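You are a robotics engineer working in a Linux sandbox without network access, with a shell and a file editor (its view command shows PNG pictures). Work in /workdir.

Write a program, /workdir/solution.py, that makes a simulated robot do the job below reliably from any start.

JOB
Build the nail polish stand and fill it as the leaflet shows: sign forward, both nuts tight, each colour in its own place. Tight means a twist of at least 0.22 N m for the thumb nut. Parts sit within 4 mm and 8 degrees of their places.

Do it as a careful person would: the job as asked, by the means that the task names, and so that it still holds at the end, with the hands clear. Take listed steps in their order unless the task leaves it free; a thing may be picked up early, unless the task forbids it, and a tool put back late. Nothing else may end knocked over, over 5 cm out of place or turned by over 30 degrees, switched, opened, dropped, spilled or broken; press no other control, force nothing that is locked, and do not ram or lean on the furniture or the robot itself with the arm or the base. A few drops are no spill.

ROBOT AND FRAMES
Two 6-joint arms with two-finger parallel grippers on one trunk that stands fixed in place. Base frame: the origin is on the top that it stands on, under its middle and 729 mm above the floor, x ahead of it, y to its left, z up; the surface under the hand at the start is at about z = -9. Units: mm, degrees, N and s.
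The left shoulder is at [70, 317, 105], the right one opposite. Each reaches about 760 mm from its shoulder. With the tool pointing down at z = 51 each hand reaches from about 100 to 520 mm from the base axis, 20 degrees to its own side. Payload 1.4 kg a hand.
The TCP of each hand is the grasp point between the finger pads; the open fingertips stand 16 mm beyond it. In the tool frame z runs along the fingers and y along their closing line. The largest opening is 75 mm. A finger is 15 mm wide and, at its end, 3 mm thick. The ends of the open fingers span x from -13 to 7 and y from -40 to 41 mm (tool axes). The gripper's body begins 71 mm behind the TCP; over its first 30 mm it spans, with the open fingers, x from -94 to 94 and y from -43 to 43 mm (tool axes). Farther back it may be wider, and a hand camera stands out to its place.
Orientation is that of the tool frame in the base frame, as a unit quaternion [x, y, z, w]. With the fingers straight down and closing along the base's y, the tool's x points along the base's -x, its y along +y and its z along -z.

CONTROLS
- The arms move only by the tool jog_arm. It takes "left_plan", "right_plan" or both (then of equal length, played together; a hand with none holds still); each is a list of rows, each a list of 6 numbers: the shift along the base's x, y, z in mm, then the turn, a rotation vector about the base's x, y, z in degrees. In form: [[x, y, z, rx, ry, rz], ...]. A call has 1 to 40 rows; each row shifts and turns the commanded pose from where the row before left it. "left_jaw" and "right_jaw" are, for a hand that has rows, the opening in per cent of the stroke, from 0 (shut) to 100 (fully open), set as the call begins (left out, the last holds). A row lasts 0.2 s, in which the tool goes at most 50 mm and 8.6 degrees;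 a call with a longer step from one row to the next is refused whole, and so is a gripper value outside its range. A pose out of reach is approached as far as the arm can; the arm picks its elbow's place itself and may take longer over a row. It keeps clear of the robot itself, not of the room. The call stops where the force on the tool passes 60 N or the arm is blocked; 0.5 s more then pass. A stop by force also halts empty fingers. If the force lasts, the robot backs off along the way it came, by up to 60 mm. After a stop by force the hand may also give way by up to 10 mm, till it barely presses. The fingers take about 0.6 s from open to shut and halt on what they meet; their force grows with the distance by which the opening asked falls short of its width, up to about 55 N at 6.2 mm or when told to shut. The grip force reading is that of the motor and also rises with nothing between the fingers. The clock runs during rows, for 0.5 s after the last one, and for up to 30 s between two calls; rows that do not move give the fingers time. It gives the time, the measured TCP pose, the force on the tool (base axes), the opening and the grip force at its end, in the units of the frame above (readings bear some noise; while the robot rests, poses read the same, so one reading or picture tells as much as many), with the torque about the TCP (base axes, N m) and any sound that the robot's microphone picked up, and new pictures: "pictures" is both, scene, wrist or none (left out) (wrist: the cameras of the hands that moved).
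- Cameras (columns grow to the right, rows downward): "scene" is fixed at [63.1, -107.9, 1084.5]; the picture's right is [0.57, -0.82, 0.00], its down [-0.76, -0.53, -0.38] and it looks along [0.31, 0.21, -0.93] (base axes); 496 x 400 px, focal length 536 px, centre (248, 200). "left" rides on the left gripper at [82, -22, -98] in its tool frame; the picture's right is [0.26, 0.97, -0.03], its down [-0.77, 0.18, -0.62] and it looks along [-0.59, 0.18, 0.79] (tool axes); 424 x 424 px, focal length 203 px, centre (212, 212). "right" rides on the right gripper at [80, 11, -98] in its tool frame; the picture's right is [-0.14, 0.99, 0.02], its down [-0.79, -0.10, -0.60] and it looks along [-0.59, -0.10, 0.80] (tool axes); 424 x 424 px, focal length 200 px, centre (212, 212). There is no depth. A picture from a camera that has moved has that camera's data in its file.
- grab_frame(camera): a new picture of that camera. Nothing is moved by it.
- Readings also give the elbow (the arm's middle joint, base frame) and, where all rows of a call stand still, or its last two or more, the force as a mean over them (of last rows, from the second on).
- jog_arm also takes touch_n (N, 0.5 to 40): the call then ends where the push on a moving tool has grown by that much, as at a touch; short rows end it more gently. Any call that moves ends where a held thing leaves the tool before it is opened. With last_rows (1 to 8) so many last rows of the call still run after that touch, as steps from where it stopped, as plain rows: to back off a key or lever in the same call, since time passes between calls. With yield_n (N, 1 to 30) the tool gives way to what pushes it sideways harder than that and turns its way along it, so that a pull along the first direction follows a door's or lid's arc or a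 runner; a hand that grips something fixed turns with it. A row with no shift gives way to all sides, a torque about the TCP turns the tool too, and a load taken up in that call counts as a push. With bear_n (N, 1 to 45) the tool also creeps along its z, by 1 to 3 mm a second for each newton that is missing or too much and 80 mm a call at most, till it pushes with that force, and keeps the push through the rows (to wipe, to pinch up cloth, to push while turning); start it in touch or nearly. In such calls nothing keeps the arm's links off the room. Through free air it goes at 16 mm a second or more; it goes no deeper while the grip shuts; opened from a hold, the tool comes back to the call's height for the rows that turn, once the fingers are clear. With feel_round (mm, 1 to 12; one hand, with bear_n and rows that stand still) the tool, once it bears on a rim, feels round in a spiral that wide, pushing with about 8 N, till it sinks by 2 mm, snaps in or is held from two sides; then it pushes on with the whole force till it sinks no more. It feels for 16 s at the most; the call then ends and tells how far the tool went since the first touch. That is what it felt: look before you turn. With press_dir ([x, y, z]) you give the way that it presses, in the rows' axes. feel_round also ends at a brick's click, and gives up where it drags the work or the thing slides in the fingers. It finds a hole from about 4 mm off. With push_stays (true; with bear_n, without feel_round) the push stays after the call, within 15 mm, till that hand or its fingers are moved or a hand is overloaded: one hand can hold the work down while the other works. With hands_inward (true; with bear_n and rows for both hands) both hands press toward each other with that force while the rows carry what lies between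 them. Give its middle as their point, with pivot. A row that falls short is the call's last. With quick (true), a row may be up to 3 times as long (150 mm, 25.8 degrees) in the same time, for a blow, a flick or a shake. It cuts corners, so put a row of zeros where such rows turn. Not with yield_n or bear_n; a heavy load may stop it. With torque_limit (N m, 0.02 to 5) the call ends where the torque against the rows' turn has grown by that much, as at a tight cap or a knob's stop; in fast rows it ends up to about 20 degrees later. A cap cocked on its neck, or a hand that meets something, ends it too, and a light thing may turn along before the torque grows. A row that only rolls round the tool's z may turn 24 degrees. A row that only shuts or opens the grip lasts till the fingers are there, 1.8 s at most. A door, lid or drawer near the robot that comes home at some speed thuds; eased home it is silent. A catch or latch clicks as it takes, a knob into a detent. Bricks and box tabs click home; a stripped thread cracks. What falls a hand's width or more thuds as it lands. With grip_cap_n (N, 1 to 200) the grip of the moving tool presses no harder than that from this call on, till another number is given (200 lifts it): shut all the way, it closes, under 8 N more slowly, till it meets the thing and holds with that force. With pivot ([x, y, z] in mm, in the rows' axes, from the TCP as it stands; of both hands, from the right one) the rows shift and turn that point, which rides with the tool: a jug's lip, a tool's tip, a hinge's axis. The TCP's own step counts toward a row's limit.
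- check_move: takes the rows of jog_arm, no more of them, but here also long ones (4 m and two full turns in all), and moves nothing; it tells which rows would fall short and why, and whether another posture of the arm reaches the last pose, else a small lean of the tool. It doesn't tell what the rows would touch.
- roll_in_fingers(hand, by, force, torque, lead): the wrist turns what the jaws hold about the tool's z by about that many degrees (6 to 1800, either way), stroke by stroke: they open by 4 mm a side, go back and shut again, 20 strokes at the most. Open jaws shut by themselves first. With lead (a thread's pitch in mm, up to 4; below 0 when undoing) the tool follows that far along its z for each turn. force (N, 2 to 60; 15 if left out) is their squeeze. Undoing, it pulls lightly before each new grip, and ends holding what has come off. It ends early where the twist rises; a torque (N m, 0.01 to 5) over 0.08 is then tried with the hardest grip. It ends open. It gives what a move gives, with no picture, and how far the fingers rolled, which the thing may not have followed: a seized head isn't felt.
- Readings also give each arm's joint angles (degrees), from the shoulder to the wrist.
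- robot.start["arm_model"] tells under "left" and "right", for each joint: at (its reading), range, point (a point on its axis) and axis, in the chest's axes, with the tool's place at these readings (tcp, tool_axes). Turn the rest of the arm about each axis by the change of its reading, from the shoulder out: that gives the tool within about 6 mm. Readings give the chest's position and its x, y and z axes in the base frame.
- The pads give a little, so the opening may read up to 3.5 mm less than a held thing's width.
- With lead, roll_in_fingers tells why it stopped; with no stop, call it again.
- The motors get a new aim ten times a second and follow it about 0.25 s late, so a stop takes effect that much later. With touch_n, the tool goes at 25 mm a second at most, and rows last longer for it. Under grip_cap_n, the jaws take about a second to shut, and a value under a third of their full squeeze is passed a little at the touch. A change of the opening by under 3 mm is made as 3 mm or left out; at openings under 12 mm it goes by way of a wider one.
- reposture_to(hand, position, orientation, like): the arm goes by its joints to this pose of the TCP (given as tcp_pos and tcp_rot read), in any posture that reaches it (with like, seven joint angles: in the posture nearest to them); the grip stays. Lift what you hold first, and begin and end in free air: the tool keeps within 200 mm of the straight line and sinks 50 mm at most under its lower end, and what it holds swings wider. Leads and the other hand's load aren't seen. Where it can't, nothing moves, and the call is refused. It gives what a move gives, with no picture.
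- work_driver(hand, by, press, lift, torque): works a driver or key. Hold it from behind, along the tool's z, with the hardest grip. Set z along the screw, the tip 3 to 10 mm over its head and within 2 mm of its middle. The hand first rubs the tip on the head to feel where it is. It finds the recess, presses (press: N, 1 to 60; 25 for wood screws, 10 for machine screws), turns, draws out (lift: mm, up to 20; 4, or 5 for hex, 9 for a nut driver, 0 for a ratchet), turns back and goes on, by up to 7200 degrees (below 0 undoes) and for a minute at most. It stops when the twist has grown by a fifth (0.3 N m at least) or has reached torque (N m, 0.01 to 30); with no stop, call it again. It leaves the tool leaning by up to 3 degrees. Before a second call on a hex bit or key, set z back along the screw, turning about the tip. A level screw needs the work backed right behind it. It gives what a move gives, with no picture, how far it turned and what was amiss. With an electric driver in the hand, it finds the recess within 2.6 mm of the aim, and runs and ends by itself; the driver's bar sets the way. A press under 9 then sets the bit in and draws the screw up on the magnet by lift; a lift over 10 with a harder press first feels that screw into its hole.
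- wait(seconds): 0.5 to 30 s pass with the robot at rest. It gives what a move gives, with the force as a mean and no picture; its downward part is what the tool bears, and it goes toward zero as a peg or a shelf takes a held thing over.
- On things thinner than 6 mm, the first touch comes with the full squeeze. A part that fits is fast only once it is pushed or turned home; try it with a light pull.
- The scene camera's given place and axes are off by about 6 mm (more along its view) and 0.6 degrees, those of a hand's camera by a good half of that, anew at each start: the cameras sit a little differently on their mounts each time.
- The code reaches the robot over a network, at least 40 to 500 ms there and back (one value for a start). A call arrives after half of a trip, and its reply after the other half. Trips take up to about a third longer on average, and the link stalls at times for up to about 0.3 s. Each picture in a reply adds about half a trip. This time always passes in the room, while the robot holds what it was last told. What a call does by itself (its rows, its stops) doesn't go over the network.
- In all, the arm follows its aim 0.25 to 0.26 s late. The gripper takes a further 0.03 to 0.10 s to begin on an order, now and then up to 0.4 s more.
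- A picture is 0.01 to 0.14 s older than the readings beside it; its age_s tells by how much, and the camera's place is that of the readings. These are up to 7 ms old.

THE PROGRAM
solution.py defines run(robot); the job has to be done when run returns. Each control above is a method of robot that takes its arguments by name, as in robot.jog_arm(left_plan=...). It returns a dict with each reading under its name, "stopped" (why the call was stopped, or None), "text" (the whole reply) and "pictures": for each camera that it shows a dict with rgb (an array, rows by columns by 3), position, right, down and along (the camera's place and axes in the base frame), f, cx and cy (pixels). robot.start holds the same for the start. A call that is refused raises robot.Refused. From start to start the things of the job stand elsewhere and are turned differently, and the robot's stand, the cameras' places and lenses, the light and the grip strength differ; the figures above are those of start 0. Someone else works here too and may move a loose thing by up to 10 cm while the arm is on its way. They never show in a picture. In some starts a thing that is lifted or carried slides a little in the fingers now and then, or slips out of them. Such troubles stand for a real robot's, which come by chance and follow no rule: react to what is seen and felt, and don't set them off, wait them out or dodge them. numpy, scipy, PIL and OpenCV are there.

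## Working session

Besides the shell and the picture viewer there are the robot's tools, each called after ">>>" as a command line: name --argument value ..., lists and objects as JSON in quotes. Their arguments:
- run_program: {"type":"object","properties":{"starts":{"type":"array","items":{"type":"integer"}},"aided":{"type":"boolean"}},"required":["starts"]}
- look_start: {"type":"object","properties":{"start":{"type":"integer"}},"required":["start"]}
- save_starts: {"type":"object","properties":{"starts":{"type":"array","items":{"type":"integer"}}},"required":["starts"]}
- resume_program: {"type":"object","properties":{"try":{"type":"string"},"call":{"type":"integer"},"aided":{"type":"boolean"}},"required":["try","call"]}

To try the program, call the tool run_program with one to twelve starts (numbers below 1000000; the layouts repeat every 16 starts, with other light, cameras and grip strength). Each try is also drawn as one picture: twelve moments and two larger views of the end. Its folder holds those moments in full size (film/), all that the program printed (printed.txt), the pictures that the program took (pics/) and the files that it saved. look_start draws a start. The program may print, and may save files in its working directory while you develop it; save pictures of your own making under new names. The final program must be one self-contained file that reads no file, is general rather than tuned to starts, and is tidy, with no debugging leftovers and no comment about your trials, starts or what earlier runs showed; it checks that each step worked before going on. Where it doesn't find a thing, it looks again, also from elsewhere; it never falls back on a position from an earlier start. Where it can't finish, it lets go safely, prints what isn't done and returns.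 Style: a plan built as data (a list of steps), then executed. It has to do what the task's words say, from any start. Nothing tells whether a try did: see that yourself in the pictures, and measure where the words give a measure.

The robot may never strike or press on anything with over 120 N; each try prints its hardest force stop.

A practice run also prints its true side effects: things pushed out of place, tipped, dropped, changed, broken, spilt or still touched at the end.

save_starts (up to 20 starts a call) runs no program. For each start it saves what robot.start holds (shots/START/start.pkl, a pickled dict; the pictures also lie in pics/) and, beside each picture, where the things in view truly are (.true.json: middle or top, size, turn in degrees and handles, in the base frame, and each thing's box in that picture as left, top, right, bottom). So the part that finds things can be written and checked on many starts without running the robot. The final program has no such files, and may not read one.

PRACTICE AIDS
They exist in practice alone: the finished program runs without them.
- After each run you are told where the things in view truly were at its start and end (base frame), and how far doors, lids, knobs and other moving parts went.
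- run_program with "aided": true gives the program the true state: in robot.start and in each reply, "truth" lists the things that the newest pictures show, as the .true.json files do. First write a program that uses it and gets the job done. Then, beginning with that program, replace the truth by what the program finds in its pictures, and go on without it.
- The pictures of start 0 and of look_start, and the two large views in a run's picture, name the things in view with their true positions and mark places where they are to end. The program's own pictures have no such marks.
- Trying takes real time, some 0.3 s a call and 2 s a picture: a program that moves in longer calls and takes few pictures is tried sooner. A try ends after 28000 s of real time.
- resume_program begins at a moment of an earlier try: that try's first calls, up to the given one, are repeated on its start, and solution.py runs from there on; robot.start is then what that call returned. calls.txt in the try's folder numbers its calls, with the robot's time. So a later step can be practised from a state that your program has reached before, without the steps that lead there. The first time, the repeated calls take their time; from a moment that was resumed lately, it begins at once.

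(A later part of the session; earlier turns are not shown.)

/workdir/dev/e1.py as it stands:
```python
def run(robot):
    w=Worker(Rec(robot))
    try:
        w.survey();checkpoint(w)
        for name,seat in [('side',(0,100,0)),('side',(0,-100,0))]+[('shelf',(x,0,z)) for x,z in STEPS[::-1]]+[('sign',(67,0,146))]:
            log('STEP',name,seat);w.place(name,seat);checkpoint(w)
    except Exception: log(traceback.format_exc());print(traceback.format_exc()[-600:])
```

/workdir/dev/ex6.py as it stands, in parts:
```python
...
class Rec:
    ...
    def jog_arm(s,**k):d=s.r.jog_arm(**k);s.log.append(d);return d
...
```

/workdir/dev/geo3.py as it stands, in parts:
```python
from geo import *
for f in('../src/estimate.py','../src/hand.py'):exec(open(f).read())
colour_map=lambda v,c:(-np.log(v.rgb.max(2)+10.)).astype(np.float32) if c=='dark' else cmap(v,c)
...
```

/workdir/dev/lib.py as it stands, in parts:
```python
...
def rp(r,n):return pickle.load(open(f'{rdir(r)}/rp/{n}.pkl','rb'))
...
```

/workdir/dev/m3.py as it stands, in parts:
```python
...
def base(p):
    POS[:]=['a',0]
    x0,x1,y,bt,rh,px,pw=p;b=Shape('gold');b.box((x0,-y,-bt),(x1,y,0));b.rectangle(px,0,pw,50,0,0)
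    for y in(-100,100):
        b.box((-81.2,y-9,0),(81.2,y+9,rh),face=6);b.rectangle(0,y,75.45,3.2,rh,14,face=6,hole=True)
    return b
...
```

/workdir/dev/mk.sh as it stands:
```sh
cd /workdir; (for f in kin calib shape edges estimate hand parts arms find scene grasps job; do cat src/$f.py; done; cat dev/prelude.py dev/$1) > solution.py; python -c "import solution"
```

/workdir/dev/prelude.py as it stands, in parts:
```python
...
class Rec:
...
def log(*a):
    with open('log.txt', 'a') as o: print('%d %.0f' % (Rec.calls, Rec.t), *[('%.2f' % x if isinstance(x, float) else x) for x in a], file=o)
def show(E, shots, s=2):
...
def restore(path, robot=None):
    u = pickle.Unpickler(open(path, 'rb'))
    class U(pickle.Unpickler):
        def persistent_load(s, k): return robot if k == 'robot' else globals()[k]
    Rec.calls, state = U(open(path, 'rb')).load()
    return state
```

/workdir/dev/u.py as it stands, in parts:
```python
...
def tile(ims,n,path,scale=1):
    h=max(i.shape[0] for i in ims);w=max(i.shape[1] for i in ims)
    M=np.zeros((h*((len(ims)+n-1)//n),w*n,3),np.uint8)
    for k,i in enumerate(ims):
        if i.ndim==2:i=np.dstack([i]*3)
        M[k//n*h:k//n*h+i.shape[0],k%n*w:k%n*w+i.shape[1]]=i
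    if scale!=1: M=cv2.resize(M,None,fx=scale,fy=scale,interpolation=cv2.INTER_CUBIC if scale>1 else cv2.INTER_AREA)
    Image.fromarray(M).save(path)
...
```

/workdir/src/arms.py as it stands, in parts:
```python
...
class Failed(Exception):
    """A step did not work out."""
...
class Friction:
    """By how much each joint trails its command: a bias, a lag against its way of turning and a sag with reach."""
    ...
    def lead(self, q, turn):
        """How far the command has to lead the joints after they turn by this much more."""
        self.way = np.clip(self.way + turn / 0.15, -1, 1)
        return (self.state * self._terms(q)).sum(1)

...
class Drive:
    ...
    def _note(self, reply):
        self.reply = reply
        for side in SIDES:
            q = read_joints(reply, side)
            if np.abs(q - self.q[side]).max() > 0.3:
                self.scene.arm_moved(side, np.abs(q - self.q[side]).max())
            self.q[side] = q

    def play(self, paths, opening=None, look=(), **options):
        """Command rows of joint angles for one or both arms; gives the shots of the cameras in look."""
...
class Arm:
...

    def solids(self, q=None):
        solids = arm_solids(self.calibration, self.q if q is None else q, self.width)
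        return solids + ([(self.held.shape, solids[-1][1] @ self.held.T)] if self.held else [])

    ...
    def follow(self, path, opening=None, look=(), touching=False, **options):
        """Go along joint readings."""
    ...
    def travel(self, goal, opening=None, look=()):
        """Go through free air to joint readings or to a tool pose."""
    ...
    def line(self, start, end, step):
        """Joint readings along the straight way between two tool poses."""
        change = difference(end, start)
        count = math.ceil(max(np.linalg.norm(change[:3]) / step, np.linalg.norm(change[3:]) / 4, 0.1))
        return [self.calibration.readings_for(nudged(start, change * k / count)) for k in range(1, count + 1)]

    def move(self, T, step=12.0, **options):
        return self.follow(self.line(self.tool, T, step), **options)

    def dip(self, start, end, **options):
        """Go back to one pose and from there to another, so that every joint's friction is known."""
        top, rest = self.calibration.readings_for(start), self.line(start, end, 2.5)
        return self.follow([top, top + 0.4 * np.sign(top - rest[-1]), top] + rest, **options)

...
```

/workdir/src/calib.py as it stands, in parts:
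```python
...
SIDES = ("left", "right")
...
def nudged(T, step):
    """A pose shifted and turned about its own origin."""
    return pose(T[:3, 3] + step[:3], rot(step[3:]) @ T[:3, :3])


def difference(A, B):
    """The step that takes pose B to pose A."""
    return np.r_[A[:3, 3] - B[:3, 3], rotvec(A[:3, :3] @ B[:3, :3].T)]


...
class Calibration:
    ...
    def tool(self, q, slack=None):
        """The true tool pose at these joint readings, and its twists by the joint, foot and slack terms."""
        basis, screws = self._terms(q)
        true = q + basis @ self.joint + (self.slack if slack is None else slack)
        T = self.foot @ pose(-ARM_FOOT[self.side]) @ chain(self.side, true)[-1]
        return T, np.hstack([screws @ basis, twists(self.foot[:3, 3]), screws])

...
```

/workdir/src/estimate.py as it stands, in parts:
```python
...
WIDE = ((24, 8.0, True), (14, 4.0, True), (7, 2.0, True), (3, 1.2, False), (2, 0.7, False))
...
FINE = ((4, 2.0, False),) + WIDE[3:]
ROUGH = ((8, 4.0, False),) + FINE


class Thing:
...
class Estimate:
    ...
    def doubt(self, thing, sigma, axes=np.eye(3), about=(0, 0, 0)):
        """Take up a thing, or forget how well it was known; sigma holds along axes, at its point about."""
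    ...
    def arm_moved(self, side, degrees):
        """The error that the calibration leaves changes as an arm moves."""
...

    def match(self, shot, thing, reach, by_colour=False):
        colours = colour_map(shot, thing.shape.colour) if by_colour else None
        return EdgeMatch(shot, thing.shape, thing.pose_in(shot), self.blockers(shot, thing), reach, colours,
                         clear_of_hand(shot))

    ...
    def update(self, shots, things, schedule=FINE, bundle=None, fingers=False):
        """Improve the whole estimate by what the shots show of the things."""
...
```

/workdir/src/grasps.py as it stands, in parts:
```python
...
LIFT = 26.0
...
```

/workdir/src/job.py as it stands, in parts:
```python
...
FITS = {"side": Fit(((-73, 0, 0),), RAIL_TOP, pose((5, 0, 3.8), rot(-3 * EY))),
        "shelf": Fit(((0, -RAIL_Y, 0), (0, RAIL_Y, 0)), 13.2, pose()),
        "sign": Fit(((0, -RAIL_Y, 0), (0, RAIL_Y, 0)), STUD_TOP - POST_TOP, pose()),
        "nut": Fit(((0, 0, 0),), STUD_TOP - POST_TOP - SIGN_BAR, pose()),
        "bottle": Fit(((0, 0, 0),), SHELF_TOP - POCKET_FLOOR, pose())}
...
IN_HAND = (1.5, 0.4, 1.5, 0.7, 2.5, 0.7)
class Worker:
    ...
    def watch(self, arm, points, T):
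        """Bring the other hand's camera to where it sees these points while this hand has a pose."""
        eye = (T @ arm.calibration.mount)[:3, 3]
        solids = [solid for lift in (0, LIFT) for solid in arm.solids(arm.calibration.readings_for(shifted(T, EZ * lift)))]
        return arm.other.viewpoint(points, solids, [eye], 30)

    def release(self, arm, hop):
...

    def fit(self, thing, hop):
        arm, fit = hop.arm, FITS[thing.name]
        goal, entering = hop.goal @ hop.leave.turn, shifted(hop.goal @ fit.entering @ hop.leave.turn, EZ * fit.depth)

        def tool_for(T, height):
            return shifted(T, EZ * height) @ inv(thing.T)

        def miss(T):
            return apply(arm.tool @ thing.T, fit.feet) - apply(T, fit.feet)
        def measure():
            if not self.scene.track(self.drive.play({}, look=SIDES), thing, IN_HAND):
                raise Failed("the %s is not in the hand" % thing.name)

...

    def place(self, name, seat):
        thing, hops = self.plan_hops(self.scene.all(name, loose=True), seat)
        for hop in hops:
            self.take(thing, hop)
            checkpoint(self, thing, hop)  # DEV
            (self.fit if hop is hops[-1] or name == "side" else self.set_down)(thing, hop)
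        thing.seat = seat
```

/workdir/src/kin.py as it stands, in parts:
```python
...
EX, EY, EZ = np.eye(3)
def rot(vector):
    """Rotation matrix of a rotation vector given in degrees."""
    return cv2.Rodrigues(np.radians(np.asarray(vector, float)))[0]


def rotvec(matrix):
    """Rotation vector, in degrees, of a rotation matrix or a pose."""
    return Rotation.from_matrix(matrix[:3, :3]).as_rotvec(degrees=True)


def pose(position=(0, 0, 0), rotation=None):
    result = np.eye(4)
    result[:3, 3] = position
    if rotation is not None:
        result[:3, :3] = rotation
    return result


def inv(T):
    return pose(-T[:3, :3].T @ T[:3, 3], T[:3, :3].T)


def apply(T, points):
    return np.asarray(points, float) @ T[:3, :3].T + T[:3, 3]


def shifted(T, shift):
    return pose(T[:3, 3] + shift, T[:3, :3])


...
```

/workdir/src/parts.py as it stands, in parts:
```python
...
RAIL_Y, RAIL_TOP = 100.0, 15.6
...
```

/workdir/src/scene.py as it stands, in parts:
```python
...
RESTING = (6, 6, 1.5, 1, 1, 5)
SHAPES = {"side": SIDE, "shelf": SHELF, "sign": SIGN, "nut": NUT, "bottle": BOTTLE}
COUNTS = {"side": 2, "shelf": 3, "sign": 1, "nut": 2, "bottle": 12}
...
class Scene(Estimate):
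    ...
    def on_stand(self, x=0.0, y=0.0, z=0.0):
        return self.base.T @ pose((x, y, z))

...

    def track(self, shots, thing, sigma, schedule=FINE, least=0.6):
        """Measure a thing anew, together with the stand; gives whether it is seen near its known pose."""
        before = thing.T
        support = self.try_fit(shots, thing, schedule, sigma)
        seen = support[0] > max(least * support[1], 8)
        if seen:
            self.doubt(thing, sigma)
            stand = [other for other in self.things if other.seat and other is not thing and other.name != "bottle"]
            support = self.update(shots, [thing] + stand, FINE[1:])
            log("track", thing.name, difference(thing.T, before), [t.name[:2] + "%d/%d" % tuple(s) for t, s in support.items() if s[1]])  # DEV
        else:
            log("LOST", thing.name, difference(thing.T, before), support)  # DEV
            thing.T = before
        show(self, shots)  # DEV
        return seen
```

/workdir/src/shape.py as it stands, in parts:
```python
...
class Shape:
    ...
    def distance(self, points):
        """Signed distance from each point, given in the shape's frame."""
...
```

View /workdir/v/a.png

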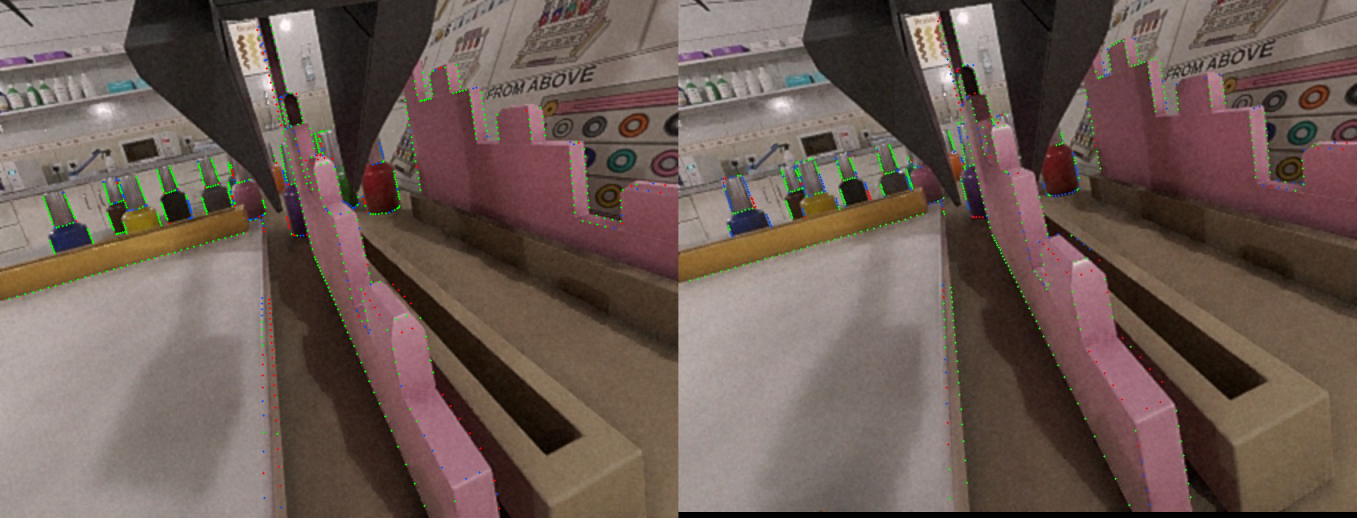

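```bash
cd /workdir
python - <<'E'
p='src/estimate.py';s=open(p).read()
s=s.replace('''    def match(self, shot, thing, reach, by_colour=False):''','''    def bookmark(self):
        """A function that puts the estimate back to what it is now."""
        covariance, poses = self.covariance.copy(), [(thing, thing.T) for thing in self.things]
        arms = [(arm, arm.joint, arm.foot, arm.mount, arm.slack.copy()) for arm in self.calibration.values()]

        def go_back():
            self.covariance = covariance.copy()
            for thing, T in poses:
                thing.T = T
            for arm, *state in arms:
                arm.joint, arm.foot, arm.mount, arm.slack[:] = state

        return go_back

    def match(self, shot, thing, reach, by_colour=False):''')
open(p,'w').write(s)
p='src/scene.py';s=open(p).read()
i=s.index('    def track(')
s=s[:i]+'''    def track(self, shots, thing, sigma, least=0.6):
        """Measure a thing anew, together with the stand; gives whether it is seen near its known pose."""
        things = [thing] + [other for other in self.things if other.seat and other is not thing and other.name != "bottle"]
        before = thing.T  # DEV
        go_back = self.bookmark()
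        best = (least, go_back)
        for schedule, wider in ((FINE, 1), (ROUGH, 1), (WIDE[1:] if thing.shape.colour else COARSE, 2.5)):
            go_back()
            self.doubt(thing, np.multiply(sigma, wider))
            support = self.update(shots, things, schedule)
            best = max(best, (support[thing][0] / (support[thing][1] + 4), self.bookmark()), key=lambda pair: pair[0])
            log("track", thing.name, difference(thing.T, before), *[t.name[:2] + "%d/%d" % tuple(s) for t, s in support.items() if s[1]], self.calibration[shots[0].side].slack[0])  # DEV
            if best[0] > 0.76:
                break
        best[1]()
        show(self, shots)  # DEV
        return best[0] > least
'''
open(p,'w').write(s)
p='src/estimate.py';s=open(p).read()
s=s.replace('''ROUGH = ((8, 4.0, False),) + FINE
''','''ROUGH = ((8, 4.0, False),) + FINE
COARSE = ((16, 8.0, False),) + ROUGH
''')
open(p,'w').write(s)
E
cat > dev/e2.py <<'E'
def fix(w):
    for a in w.arms: a.friction=Friction(); a.calibration.slack=np.zeros(6)
    for s in SIDES: w.scene.arm_moved(s,500)
def run(robot):
  try:
    w,thing,hop=restore('/workdir/runs/011_start101/ck/17.pkl',Rec(robot));fix(w);a=hop.arm;D=w.drive;s=a.side;E=w.scene;G=hop.goal
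    tf=lambda T,v:shifted(T,G[:3,:3]@v)@inv(thing.T)
    st=lambda tag:log(tag,apply(inv(G)@a.tool@thing.T,[(-75,0,0),(75,0,0)]).ravel()+(75,0,0,-75,0,0),rotvec(inv(G)@a.tool@thing.T))
    def meas():E.track(D.play({},look=SIDES),thing,IN_HAND);st('seen')
    a.travel(tf(G,(0,0,28)))
    a.other.travel(w.watch(a,[apply(G,(x,y,17)) for x in(-70,0,70) for y in(-8,8)],tf(G,(0,0,0))));meas()
    for off,bear,tilt in(((0,1.5,20),8,0),((1,-1.5,20),4,0),((5,1.5,24),4,-3),((5,-1,24),2,-3)):
        H=G@pose(rotation=rot(EY*tilt))
        a.dip(tf(H,(off[0],off[1],off[2]+5)),tf(H,off));meas()
        D._note(D.robot.jog_arm(right_plan=[[0]*6]*3,bear_n=bear,feel_round=4,press_dir=[0,0,-1]));st('felt');log(D.reply['right_force']);meas()
        q0=a.q;D.command[s]=a.q;a.move(shifted(a.tool,EZ*(30-(inv(G)@a.tool@thing.T)[2,3])),5,touching=True);st('up')
        log('lag',D.command[s]-a.q);D.command[s]=a.q+a.friction.lead(a.q,0*a.q)
  except Exception: log(traceback.format_exc())
E
sh dev/mk.sh e2.py
```

```text
(no output)
```

>>> resume_program --try "011_start101" --call 17 --aided true

```text
start 101: the program ran to its end; ended at 166 s after 23 calls; force stops 0; side effects: ps side0 is still touched; picture: runs/016_start101/film.png
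truly, at the start (base frame, mm): stepped side middle [440.0, 62.0, 87.0], turned -12.0 degrees; stepped side middle [520.0, 51.0, 87.0], turned -12.0 degrees; polish shelf middle [229.0, -306.0, 21.0], turned 83.0 degrees; polish shelf middle [304.0, -344.0, 21.0], turned 70.0 degrees; polish shelf middle [375.0, -345.0, 21.0], turned 72.0 degrees; header sign middle [453.0, -346.0, 36.0], turned 70.0 degrees; display polish bottle middle [528.0, 168.0, 40.0], turned -57.0 degrees; display polish bottle middle [309.0, 432.0, 40.0], turned -167.0 degrees; display polish bottle middle [349.0, 300.0, 40.0], turned 128.0 degrees; display polish bottle middle [512.0, 208.0, 40.0], turned 175.0 degrees; display polish bottle middle [469.0, 182.0, 40.0], turned -152.0 degrees; display polish bottle middle [289.0, 321.0, 40.0], turned 119.0 degrees; display polish bottle middle [453.0, 396.0, 40.0], turned 30.0 degrees; display polish bottle middle [444.0, 282.0, 40.0], turned -119.0 degrees; display polish bottle middle [527.0, 295.0, 40.0], turned 13.0 degrees; display polish bottle middle [417.0, 324.0, 40.0], turned -42.0 degrees
truly, at the end (base frame, mm): stepped side middle [301.0, 0.0, 113.0], turned -102.0 degrees; stepped side middle [520.0, 51.0, 87.0], turned -12.0 degrees; polish shelf middle [230.0, -306.0, 21.0], turned 83.0 degrees; polish shelf middle [305.0, -344.0, 21.0], turned 70.0 degrees; polish shelf middle [375.0, -345.0, 21.0], turned 72.0 degrees; header sign middle [453.0, -346.0, 36.0], turned 70.0 degrees; display polish bottle middle [528.0, 168.0, 40.0], turned -57.0 degrees; display polish bottle middle [309.0, 432.0, 40.0], turned -167.0 degrees; display polish bottle middle [349.0, 300.0, 40.0], turned 128.0 degrees; display polish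 bottle middle [512.0, 208.0, 40.0], turned 175.0 degrees; display polish bottle middle [469.0, 182.0, 40.0], turned -152.0 degrees; display polish bottle middle [289.0, 321.0, 40.0], turned 119.0 degrees; display polish bottle middle [453.0, 396.0, 40.0], turned 30.0 degrees; display polish bottle middle [444.0, 282.0, 40.0], turned -119.0 degrees; display polish bottle middle [527.0, 295.0, 40.0], turned 13.0 degrees; display polish bottle middle [417.0, 324.0, 40.0], turned -42.0 degrees
```

```bash
cd /workdir && cat runs/016*/log.txt | sed 's/  */ /g' | cut -c1-420
```

```text
17 0 travel right [ 56.2 17.76 3.32 -37.38 -33.7 -63.79] 3
18 72 travel left [ -8.06 15.28 3.54 -22.11 -46.16 -33.08] 2
20 77 track side [0.6 0.04 0.64 0.02 0.6 0.08] si168/199 ba442/465 -0.00
20 77 seen [-0.77 -0.13 29.57 -0.79 -1.09 27.13] [ 0.2 0.93 -0.37]
22 80 track side [-0.23 -0.11 -0.43 0.14 -0.12 0.04] si167/199 ba456/479 0.01
22 80 seen [ 0.58 0.93 21.67 0.58 0.14 22.08] [ 0.08 -0.16 -0.3 ]
23 98 >> the right tool went since the first touch: [0.3, 0.3, -0.5]
23 98 felt [ 3.72 -0.24 -6.67 3.46 -0.31 2.16] [-0.4 -3.37 -0.04]
23 98 [-1.0, -0.4, 8.5]
24 99 track side [ 2.83 -0. -0.7 -0.06 3.26 -0.21] si88/133 ba417/468 0.02
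24 99 track side [ 2.57 0.03 -1.08 -0.1 3.35 -0.21] si81/132 ba406/467 0.02
24 99 track side [ 1.56 -0.1 -2.53 -0.07 3.75 0.06] si93/131 ba422/476 0.01
24 99 seen [ 0.43 -0.03 -0.49 0.43 -0.05 -0.95] [-0.3 0.18 -0.01]
25 102 up [-0.69 0.78 13.03 -0.71 -0.27 11.54] [-0.54 0.57 -0.4 ]
25 102 lag [ 0.21 -1.47 -2.97 2.97 -0.82 0.44]
27 104 track side [-0.38 -0.07 0.27 -0.31 -0.09 -0.18] si130/162 ba387/437 0.02
27 104 seen [-5.27 -0.67 17.39 -5.38 0.32 11.86] [0.09 2.12 0.38]
28 122 >> the right tool went since the first touch: [-2.6, 1.2, -7.3]
28 122 felt [-7.94 -0.73 9.57 -8.17 0.12 1.33] [-0.6 3.15 0.34]
28 122 [-2.1, -3.9, 5.8]
29 123 track side [ 1.66 0.04 -1.92 0.17 3.09 0.19] si60/135 ba410/454 0.02
29 123 track side [ 2.64 0.12 -2.6 0.25 3.81 0.14] si88/138 ba412/454 0.02
29 123 track side [ 0.69 -0.01 -4.42 0.38 3.86 0.11] si102/144 ba408/454 0.02
29 123 seen [-11.1 -0.01 17.81 -12.18 -0.24 -0.15] [-0.76 6.88 -0.04]
30 125 up [-11.6 0.3 28.78 -12.81 0.09 9.75] [-1.45 7.29 0.01]
30 125 lag [ 0.29 -1.55 -1.33 1.31 -1.19 -0.14]
32 127 track side [-0.15 -0.01 -0.08 0.13 0.05 -0.15] si170/202 ba377/412 0.02
32 127 seen [ 3.25 9.46 18.22 3.21 10.35 21.88] [ 0.98 -1.39 0.35]
33 139 >> the right tool went since the first touch: [4.6, 5.6, -18.4] | stopped in row 3 (right hand): it sank and bears again, or is held from two sides; the commanded pose is now the measured one
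33 139 felt [ 7.87 15.51 -3.85 7.73 17.21 2.49] [ 1.71 -2.41 0.68]
33 139 [0.8, -0.7, 0.2]
34 140 track side [ 2.38 0.14 -1.05 -0.31 2.51 0.17] si109/158 ba179/361 0.03
34 140 track side [ 2.06 0.08 -1.2 -0.24 2.38 0.02] si112/158 ba175/356 0.03
34 140 track side [ 1.7 0.22 -1.81 -0.4 2.66 0.16] si121/155 ba173/355 0.03
34 140 seen [ 5.5 15.6 -1.38 5.48 17.98 -1.75] [2.11 0.16 0.9 ]
35 142 up [ 5.13 11.67 25.09 5.12 13.52 25.13] [ 1.14 -0.01 0.71]
35 142 lag [ 0.23 -0.83 -1.07 0.31 -0.78 0.12]
37 145 track side [-1.43 0.02 -0.21 -0.04 -0.31 -0.24] si150/182 ba304/475 0.03
37 145 seen [ 5.92 -0.48 25.84 5.68 0.8 34.34] [ 0.09 -3.25 0.49]
38 164 >> the right tool went since the first touch: [0.5, -2.1, -2.3]
38 164 felt [10.66 -1.66 -0.5 9.5 0.71 17.97] [ 2.68 -7.05 1.07]
38 164 [3.5, 2.9, 0.5]
39 164 track side [0.99 0.2 0.1 0.51 1.04 0.25] si80/106 ba261/437 0.04
39 164 track side [ 1.12 0.22 -0.12 0.56 1.09 0.28] si82/106 ba271/441 0.04
39 164 track side [ 1.23 0.16 -0.41 0.8 0.81 0.44] si83/111 ba273/442 0.04
39 164 seen [10.31 -0.01 -0.52 9.48 0.33 15.31] [ 2.72 -6.05 0.28]
40 166 up [ 5.03 -2.55 5.07 4.4 -4.2 18.67] [ 2.09 -5.21 -0.54]
40 166 lag [-0.04 -1.85 -2.02 0.9 -1.5 2.04]
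```

```bash
cd /workdir/dev
cat > q6.py <<'E'
from lib import *
ims=[]
for n in (20,37):
  d=rp('016',n)
  for s in SIDES: ims.append(d['pictures'][s]['rgb'][:230][::-1,::-1])
tile(ims,2,'/workdir/v/a.png',1.8)
E
python q6.py
```

```text
(no output)
```

View /workdir/v/a.png

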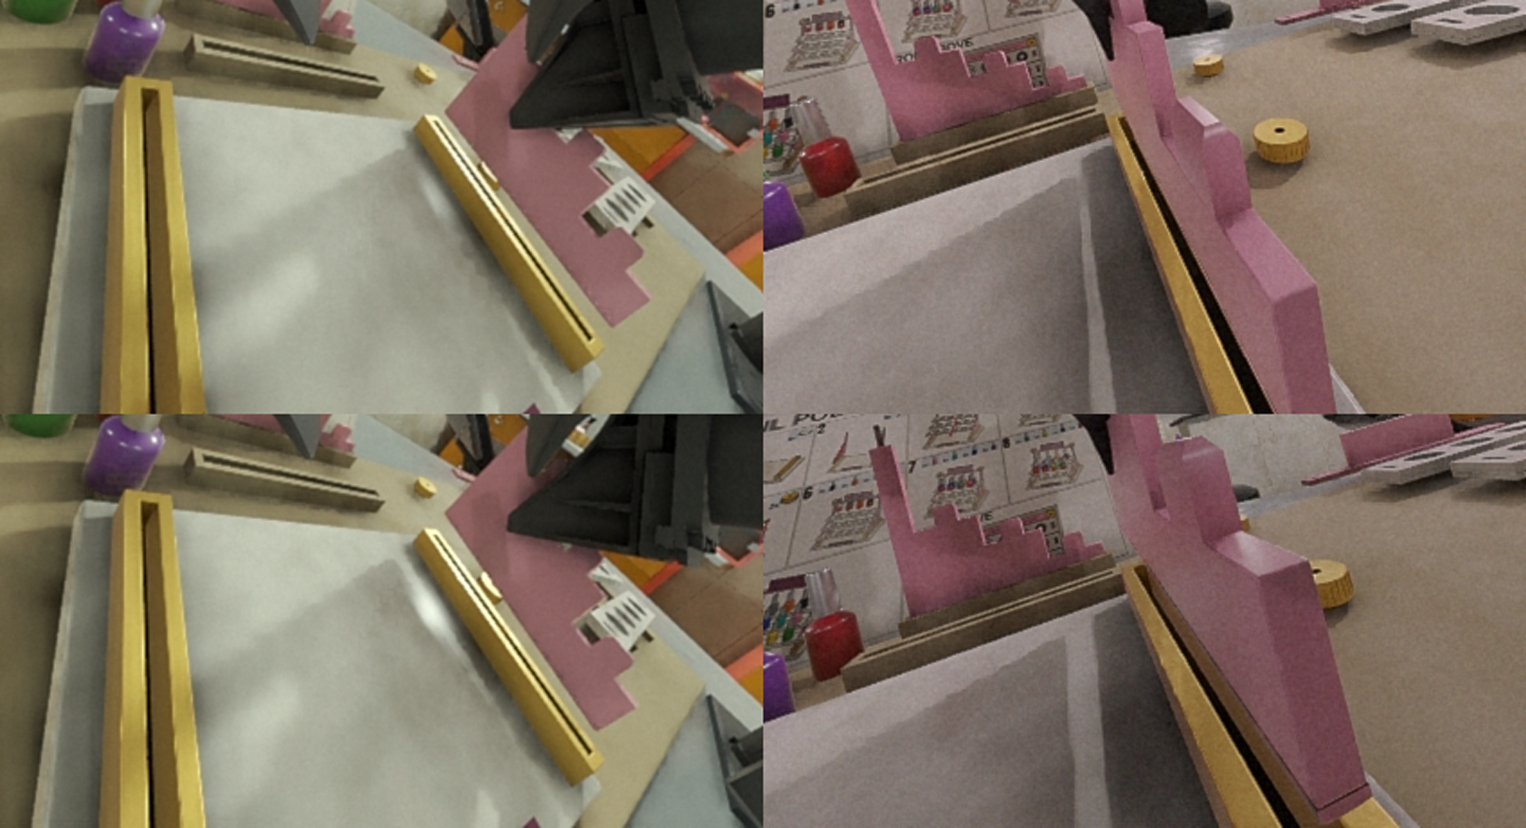

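```bash
cd /workdir
python - <<'E'
p='src/job.py';s=open(p).read()
i=s.index('    def fit(');j=s.index('    def place(')
s=s[:i]+'''    def measure(self, arm, shots):
        if not self.scene.track(shots, arm.held, IN_HAND):
            raise Failed("the %s is not in the hand" % arm.held.name)

    def enter(self, thing, hop):
        """Peck at a seat till the part's feet are in it; gives the correction of the aim and the last height."""
        arm, fit, scene = hop.arm, FITS[thing.name], self.scene

        def entering():
            return shifted(scene.true_seat(hop.goal, fit) @ fit.entering @ hop.leave.turn, EZ * fit.depth)

        def dip(high, low, **options):
            return arm.dip(*(arm.carrying(nudged(entering(), aim), height) for height in (high, low)), **options)

        aim, press = np.zeros(6), 4.0
        points = [apply(hop.goal, foot) + (x, y, fit.depth + 2) for foot in fit.feet for x in (-8, 8) for y in (-8, 8)]
        arm.travel(arm.carrying(hop.goal @ hop.leave.turn, LIFT))
        view = self.watch(arm, points, arm.carrying(hop.goal @ hop.leave.turn))
        if view is not None:
            arm.other.travel(view)
        self.measure(arm, self.drive.play({}, look=SIDES))
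        dip(9, 4)
        self.measure(arm, dip(8, 3, look=SIDES))
        for attempt in range(20):
            scene.shaken()
            self.measure(arm, dip(4.5, -press, touching=True, look=SIDES))
            miss = apply(arm.tool @ thing.T, fit.feet) - apply(entering(), fit.feet)
            log("peck", (miss @ hop.goal[:3, :3]).ravel(), difference(arm.tool @ thing.T, entering())[3:], aim, press)  # DEV
            if miss[:, 2].max() < -2:
                return aim, fit.depth - press
            turned = difference(arm.tool @ thing.T, entering())[3:] * (0.3, 0.3, thing.name in ("side", "shelf", "sign"))
            aim -= max(0.3, 1 / (attempt + 1.6)) * np.r_[miss.mean(0)[:2], 0, turned]
            press = min(press + (miss[:, 2].min() > 0.6 or miss[:, 2].mean() < 1.5 - press) * 1.5, 9)
        raise Failed("the %s does not go in" % thing.name)

    def fit(self, thing, hop):
        arm, fit = hop.arm, FITS[thing.name]
        aim, height = self.enter(thing, hop)
        seat = nudged(self.scene.true_seat(hop.goal, fit), aim)
        level = pose(-fit.entering[0, 3] * EX)
        ways = [(fit.entering, height), (level @ pose((0, 0, fit.entering[2, 3]), fit.entering[:3, :3]), height),
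                (level, height - 3), (pose(), -2.5)]
        for press in (4, 6, 8, 0):
            ways = [arm.carrying(seat @ T @ hop.leave.turn, z) for T, z in ways]
            self.scene.shaken()
            path = [q for a, b in zip(ways, ways[1:]) for q in arm.line(a, b, 2)]
            self.measure(arm, arm.follow(path, touching=True, look=SIDES))
            left = apply(inv(seat) @ arm.tool @ thing.T, [*fit.feet, -np.array(fit.feet[0])])[:, 2]
            log("home", left, difference(arm.tool @ thing.T, seat @ hop.leave.turn))  # DEV
            if left.max() < 2.5:
                return self.release(arm, hop)
            ways = [(pose((x, y, 0)), -press) for x, y in ((0, 0), (4, 0), (0, 4), (-4, 0), (0, -4), (0, 0))]
        raise Failed("the %s does not go home" % thing.name)

'''+s[j:]
open(p,'w').write(s)
p='src/arms.py';s=open(p).read()
s=s.replace('''    def solids(self, q=None):''','''    def carrying(self, T, height=0.0):
        """The tool pose that brings the held thing so far above a pose."""
        return shifted(T, EZ * height) @ inv(self.held.T)

    def solids(self, q=None):''')
open(p,'w').write(s)
p='src/scene.py';s=open(p).read()
s=s.replace('''    def track(''','''    def true_seat(self, T, fit):
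        """The pose of a seat, going by where the parts that carry it truly are."""
        def shift_at(point):
            part = min((thing for thing in self.things if thing.seat),
                       key=lambda thing: thing.shape.distance(apply(inv(thing.T), [point]))[0])
            return apply(part.T @ inv(self.on_stand(*part.seat)), point) - point

        shifts = np.array([shift_at(point + EZ * fit.depth) for point in apply(T, fit.feet)])
        return nudged(T, np.r_[shifts.mean(0), 0, 0, math.degrees((shifts[0] - shifts[-1]) @ T[:3, 0] / (2 * RAIL_Y))])

    def shaken(self):
        """Allow for the seated parts moving within their play."""
        for thing in self.things:
            if thing.seat and thing.name in PLAY:
                self.doubt(thing, PLAY[thing.name], self.base.T[:3, :3])

    def track(''')
s=s.replace('''SHAPES = {''','''PLAY = {"side": (0.3, 0.15, 0.1, 0.5, 0.05, 0.1), "shelf": (0.5, 0.6, 0.2, 0.1, 0.4, 0.2), "sign": (0.6, 1.2, 0.3, 0.1, 1.5, 0.3)}
SHAPES = {''')
open(p,'w').write(s)
E
sh dev/mk.sh e1.py
```

```text
(no output)
```

>>> run_program --starts '[101,96,98,99]' --aided true

```text
start 101: the program ran to its end; ended at 244 s after 86 calls; force stops 0; side effects: ps shelf1 is still touched; picture: runs/017_start101/film.png
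truly, at the start (base frame, mm): stepped side middle [440.0, 62.0, 87.0], turned -12.0 degrees; stepped side middle [520.0, 51.0, 87.0], turned -12.0 degrees; polish shelf middle [229.0, -306.0, 21.0], turned 83.0 degrees; polish shelf middle [304.0, -344.0, 21.0], turned 70.0 degrees; polish shelf middle [375.0, -345.0, 21.0], turned 72.0 degrees; header sign middle [453.0, -346.0, 36.0], turned 70.0 degrees; display polish bottle middle [528.0, 168.0, 40.0], turned -57.0 degrees; display polish bottle middle [309.0, 432.0, 40.0], turned -167.0 degrees; display polish bottle middle [349.0, 300.0, 40.0], turned 128.0 degrees; display polish bottle middle [512.0, 208.0, 40.0], turned 175.0 degrees; display polish bottle middle [469.0, 182.0, 40.0], turned -152.0 degrees; display polish bottle middle [289.0, 321.0, 40.0], turned 119.0 degrees; display polish bottle middle [453.0, 396.0, 40.0], turned 30.0 degrees; display polish bottle middle [444.0, 282.0, 40.0], turned -119.0 degrees; display polish bottle middle [527.0, 295.0, 40.0], turned 13.0 degrees; display polish bottle middle [417.0, 324.0, 40.0], turned -42.0 degrees
truly, at the end (base frame, mm): stepped side middle [348.0, 204.0, 103.0], turned -102.0 degrees; stepped side middle [308.0, 9.0, 103.0], turned -102.0 degrees; polish shelf middle [229.0, -306.0, 21.0], turned 83.0 degrees; polish shelf middle [277.0, 115.0, 65.0], turned 78.0 degrees; polish shelf middle [375.0, -345.0, 21.0], turned 72.0 degrees; header sign middle [453.0, -346.0, 36.0], turned 70.0 degrees; display polish bottle middle [528.0, 168.0, 40.0], turned -57.0 degrees; display polish bottle middle [309.0, 432.0, 40.0], turned -167.0 degrees; display polish bottle middle [349.0, 300.0, 40.0], turned 128.0 degrees; display polish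 bottle middle [512.0, 208.0, 40.0], turned 175.0 degrees; display polish bottle middle [469.0, 182.0, 40.0], turned -152.0 degrees; display polish bottle middle [289.0, 321.0, 40.0], turned 119.0 degrees; display polish bottle middle [453.0, 396.0, 40.0], turned 30.0 degrees; display polish bottle middle [444.0, 282.0, 40.0], turned -119.0 degrees; display polish bottle middle [527.0, 295.0, 40.0], turned 13.0 degrees; display polish bottle middle [417.0, 324.0, 40.0], turned -42.0 degrees
op is hops[-1] or name == "side" else self.set_down)(thing, hop)
    ~~~~~~~~~~~~~~~~~~~~~~~~~~~~~~~~~~~~~~~~~~~~~~~~~~~~~~~~~~~~~~~~~~^^^^^^^^^^^^
  File "solution.py", line 1778, in fit
    aim, height = self.enter(thing, hop)
                  ~~~~~~~~~~^^^^^^^^^^^^
  File "solution.py", line 1766, in enter
    self.measure(arm, dip(4.5, -press, touching=True, look=SIDES))
    ~~~~~~~~~~~~^^^^^^^^^^^^^^^^^^^^^^^^^^^^^^^^^^^^^^^^^^^^^^^^^^
  File "solution.py", line 1743, in measure
    raise Failed("the %s is not in the hand" % arm.held.name)
<run_path>.Failed: the shelf is not in the hand

start 96: the program ran to its end; ended at 234 s after 80 calls; force stops 0; side effects: ps shelf0 is still touched; picture: runs/017_start96/film.png
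truly, at the start (base frame, mm): stepped side middle [385.0, 261.0, 85.0], turned 12.0 degrees; stepped side middle [424.0, 255.0, 85.0], turned 6.0 degrees; polish shelf middle [303.0, -195.0, 18.0], turned 98.0 degrees; polish shelf middle [383.0, -162.0, 18.0], turned 95.0 degrees; polish shelf middle [473.0, -143.0, 18.0], turned -82.0 degrees; header sign middle [545.0, -130.0, 34.0], turned -89.0 degrees; display polish bottle middle [393.0, 384.0, 37.0], turned 37.0 degrees; display polish bottle middle [327.0, 475.0, 37.0], turned 44.0 degrees; display polish bottle middle [358.0, 523.0, 37.0], turned 131.0 degrees; display polish bottle middle [236.0, 484.0, 37.0], turned 154.0 degrees; display polish bottle middle [323.0, 433.0, 37.0], turned -95.0 degrees; display polish bottle middle [117.0, 440.0, 37.0], turned 28.0 degrees; display polish bottle middle [396.0, 479.0, 37.0], turned -54.0 degrees; display polish bottle middle [114.0, 395.0, 37.0], turned -89.0 degrees; display polish bottle middle [245.0, 559.0, 37.0], turned 115.0 degrees; display polish bottle middle [281.0, 419.0, 37.0], turned 127.0 degrees
truly, at the end (base frame, mm): stepped side middle [228.0, 339.0, 100.0], turned -78.0 degrees; stepped side middle [270.0, 143.0, 100.0], turned -78.0 degrees; polish shelf middle [198.0, 231.0, 63.0], turned 101.0 degrees; polish shelf middle [383.0, -162.0, 18.0], turned 95.0 degrees; header sign middle [545.0, -130.0, 34.0], turned -89.0 degrees; display polish bottle middle [393.0, 384.0, 37.0], turned 37.0 degrees; display polish bottle middle [328.0, 475.0, 37.0], turned 44.0 degrees; display polish bottle middle [359.0, 522.0, 37.0], turned 131.0 degrees; display polish bottle middle [236.0, 484.0, 37.0], turned 154.0 degrees; display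 polish bottle middle [323.0, 433.0, 37.0], turned -95.0 degrees; display polish bottle middle [117.0, 440.0, 37.0], turned 28.0 degrees; display polish bottle middle [396.0, 479.0, 37.0], turned -54.0 degrees; display polish bottle middle [114.0, 395.0, 37.0], turned -89.0 degrees; display polish bottle middle [245.0, 559.0, 37.0], turned 115.0 degrees; display polish bottle middle [281.0, 418.0, 37.0], turned 127.0 degrees; display polish bottle middle [300.0, 543.0, 37.0], turned 119.0 degrees
op is hops[-1] or name == "side" else self.set_down)(thing, hop)
    ~~~~~~~~~~~~~~~~~~~~~~~~~~~~~~~~~~~~~~~~~~~~~~~~~~~~~~~~~~~~~~~~~~^^^^^^^^^^^^
  File "solution.py", line 1778, in fit
    aim, height = self.enter(thing, hop)
                  ~~~~~~~~~~^^^^^^^^^^^^
  File "solution.py", line 1766, in enter
    self.measure(arm, dip(4.5, -press, touching=True, look=SIDES))
    ~~~~~~~~~~~~^^^^^^^^^^^^^^^^^^^^^^^^^^^^^^^^^^^^^^^^^^^^^^^^^^
  File "solution.py", line 1743, in measure
    raise Failed("the %s is not in the hand" % arm.held.name)
<run_path>.Failed: the shelf is not in the hand

start 98: the program ran to its end; ended at 75 s after 21 calls; force stops 0; side effects: ps side0 is still touched; picture: runs/017_start98/film.png
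truly, at the start (base frame, mm): stepped side middle [425.0, 160.0, 89.0], turned -1.0 degrees; stepped side middle [464.0, 157.0, 89.0], turned -5.0 degrees; polish shelf middle [248.0, -273.0, 23.0], turned 79.0 degrees; polish shelf middle [339.0, -264.0, 23.0], turned 90.0 degrees; polish shelf middle [397.0, -281.0, 23.0], turned 87.0 degrees; header sign middle [474.0, -249.0, 38.0], turned 84.0 degrees; display polish bottle middle [203.0, 467.0, 42.0], turned -100.0 degrees; display polish bottle middle [327.0, 371.0, 42.0], turned 144.0 degrees; display polish bottle middle [241.0, 400.0, 42.0], turned 133.0 degrees; display polish bottle middle [197.0, 396.0, 42.0], turned 66.0 degrees; display polish bottle middle [325.0, 412.0, 42.0], turned 108.0 degrees; display polish bottle middle [430.0, 439.0, 42.0], turned -79.0 degrees; display polish bottle middle [378.0, 489.0, 42.0], turned -1.0 degrees; display polish bottle middle [397.0, 340.0, 42.0], turned -164.0 degrees; display polish bottle middle [495.0, 375.0, 42.0], turned 99.0 degrees; display polish bottle middle [374.0, 409.0, 42.0], turned -38.0 degrees
truly, at the end (base frame, mm): stepped side middle [426.0, 159.0, 91.0], turned -1.0 degrees; stepped side middle [464.0, 157.0, 89.0], turned -5.0 degrees; polish shelf middle [248.0, -273.0, 23.0], turned 79.0 degrees; polish shelf middle [339.0, -264.0, 23.0], turned 90.0 degrees; polish shelf middle [397.0, -281.0, 23.0], turned 87.0 degrees; header sign middle [474.0, -249.0, 38.0], turned 84.0 degrees; display polish bottle middle [203.0, 467.0, 42.0], turned -100.0 degrees; display polish bottle middle [327.0, 371.0, 42.0], turned 144.0 degrees; display polish bottle middle [241.0, 400.0, 42.0], turned 133.0 degrees; display polish bottle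 middle [197.0, 396.0, 42.0], turned 66.0 degrees; display polish bottle middle [325.0, 412.0, 42.0], turned 108.0 degrees; display polish bottle middle [430.0, 439.0, 42.0], turned -79.0 degrees; display polish bottle middle [378.0, 489.0, 42.0], turned -1.0 degrees; display polish bottle middle [397.0, 340.0, 42.0], turned -164.0 degrees; display polish bottle middle [495.0, 375.0, 42.0], turned 99.0 degrees; display polish bottle middle [374.0, 409.0, 42.0], turned -38.0 degrees
Traceback (most recent call last):
  File "solution.py", line 1857, in run
    log('STEP',name,seat);w.place(name,seat);checkpoint(w)
                          ~~~~~~~^^^^^^^^^^^
  File "solution.py", line 1798, in place
    self.take(thing, hop)
    ~~~~~~~~~^^^^^^^^^^^^
  File "solution.py", line 1711, in take
    raise Failed("the %s is not in the hand" % thing.name)
<run_path>.Failed: the side is not in the hand

start 99: the program ran to its end; ended at 109 s after 30 calls; force stops 0; side effects: none; picture: runs/017_start99/film.png
truly, at the start (base frame, mm): stepped side middle [397.0, 107.0, 84.0], turned 2.0 degrees; stepped side middle [456.0, 115.0, 84.0], turned 4.0 degrees; polish shelf middle [285.0, -308.0, 18.0], turned 88.0 degrees; polish shelf middle [354.0, -331.0, 18.0], turned -97.0 degrees; polish shelf middle [433.0, -319.0, 18.0], turned 92.0 degrees; header sign middle [496.0, -296.0, 33.0], turned 100.0 degrees; display polish bottle middle [421.0, 449.0, 37.0], turned 19.0 degrees; display polish bottle middle [387.0, 262.0, 37.0], turned 64.0 degrees; display polish bottle middle [262.0, 391.0, 37.0], turned 27.0 degrees; display polish bottle middle [405.0, 353.0, 37.0], turned 90.0 degrees; display polish bottle middle [454.0, 294.0, 37.0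], turned 118.0 degrees; display polish bottle middle [180.0, 295.0, 37.0], turned 128.0 degrees; display polish bottle middle [340.0, 421.0, 37.0], turned 58.0 degrees; display polish bottle middle [317.0, 376.0, 37.0], turned 2.0 degrees; display polish bottle middle [266.0, 284.0, 37.0], turned -1.0 degrees; display polish bottle middle [460.0, 380.0, 37.0], turned 24.0 degrees
truly, at the end (base frame, mm): stepped side middle [272.0, 220.0, 100.0], turned -88.0 degrees; stepped side middle [456.0, 115.0, 84.0], turned 4.0 degrees; polish shelf middle [285.0, -308.0, 18.0], turned 88.0 degrees; polish shelf middle [354.0, -331.0, 18.0], turned -97.0 degrees; polish shelf middle [433.0, -319.0, 18.0], turned 92.0 degrees; header sign middle [496.0, -296.0, 33.0], turned 100.0 degrees; display polish bottle middle [421.0, 449.0, 37.0], turned 19.0 degrees; display polish bottle middle [387.0, 262.0, 37.0], turned 64.0 degrees; display polish bottle middle [262.0, 391.0, 37.0], turned 27.0 degrees; display polish bottle middle [405.0, 353.0, 37.0], turned 90.0 degrees; display polish bottle middle [454.0, 294.0, 37.0], turned 118.0 degrees; display polish bottle middle [180.0, 295.0, 37.0], turned 128.0 degrees; display polish bottle middle [340.0, 421.0, 37.0], turned 58.0 degrees; display polish bottle middle [317.0, 376.0, 37.0], turned 2.0 degrees; display polish bottle middle [266.0, 284.0, 37.0], turned -1.0 degrees; display polish bottle middle [460.0, 380.0, 37.0], turned 24.0 degrees
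Traceback (most recent call last):
  File "solution.py", line 1857, in run
    log('STEP',name,seat);w.place(name,seat);checkpoint(w)
                          ~~~~~~~^^^^^^^^^^^
  File "solution.py", line 1798, in place
    self.take(thing, hop)
    ~~~~~~~~~^^^^^^^^^^^^
  File "solution.py", line 1699, in take
    raise Failed("the %s is not where it was" % thing.name)
<run_path>.Failed: the side is not where it was
```

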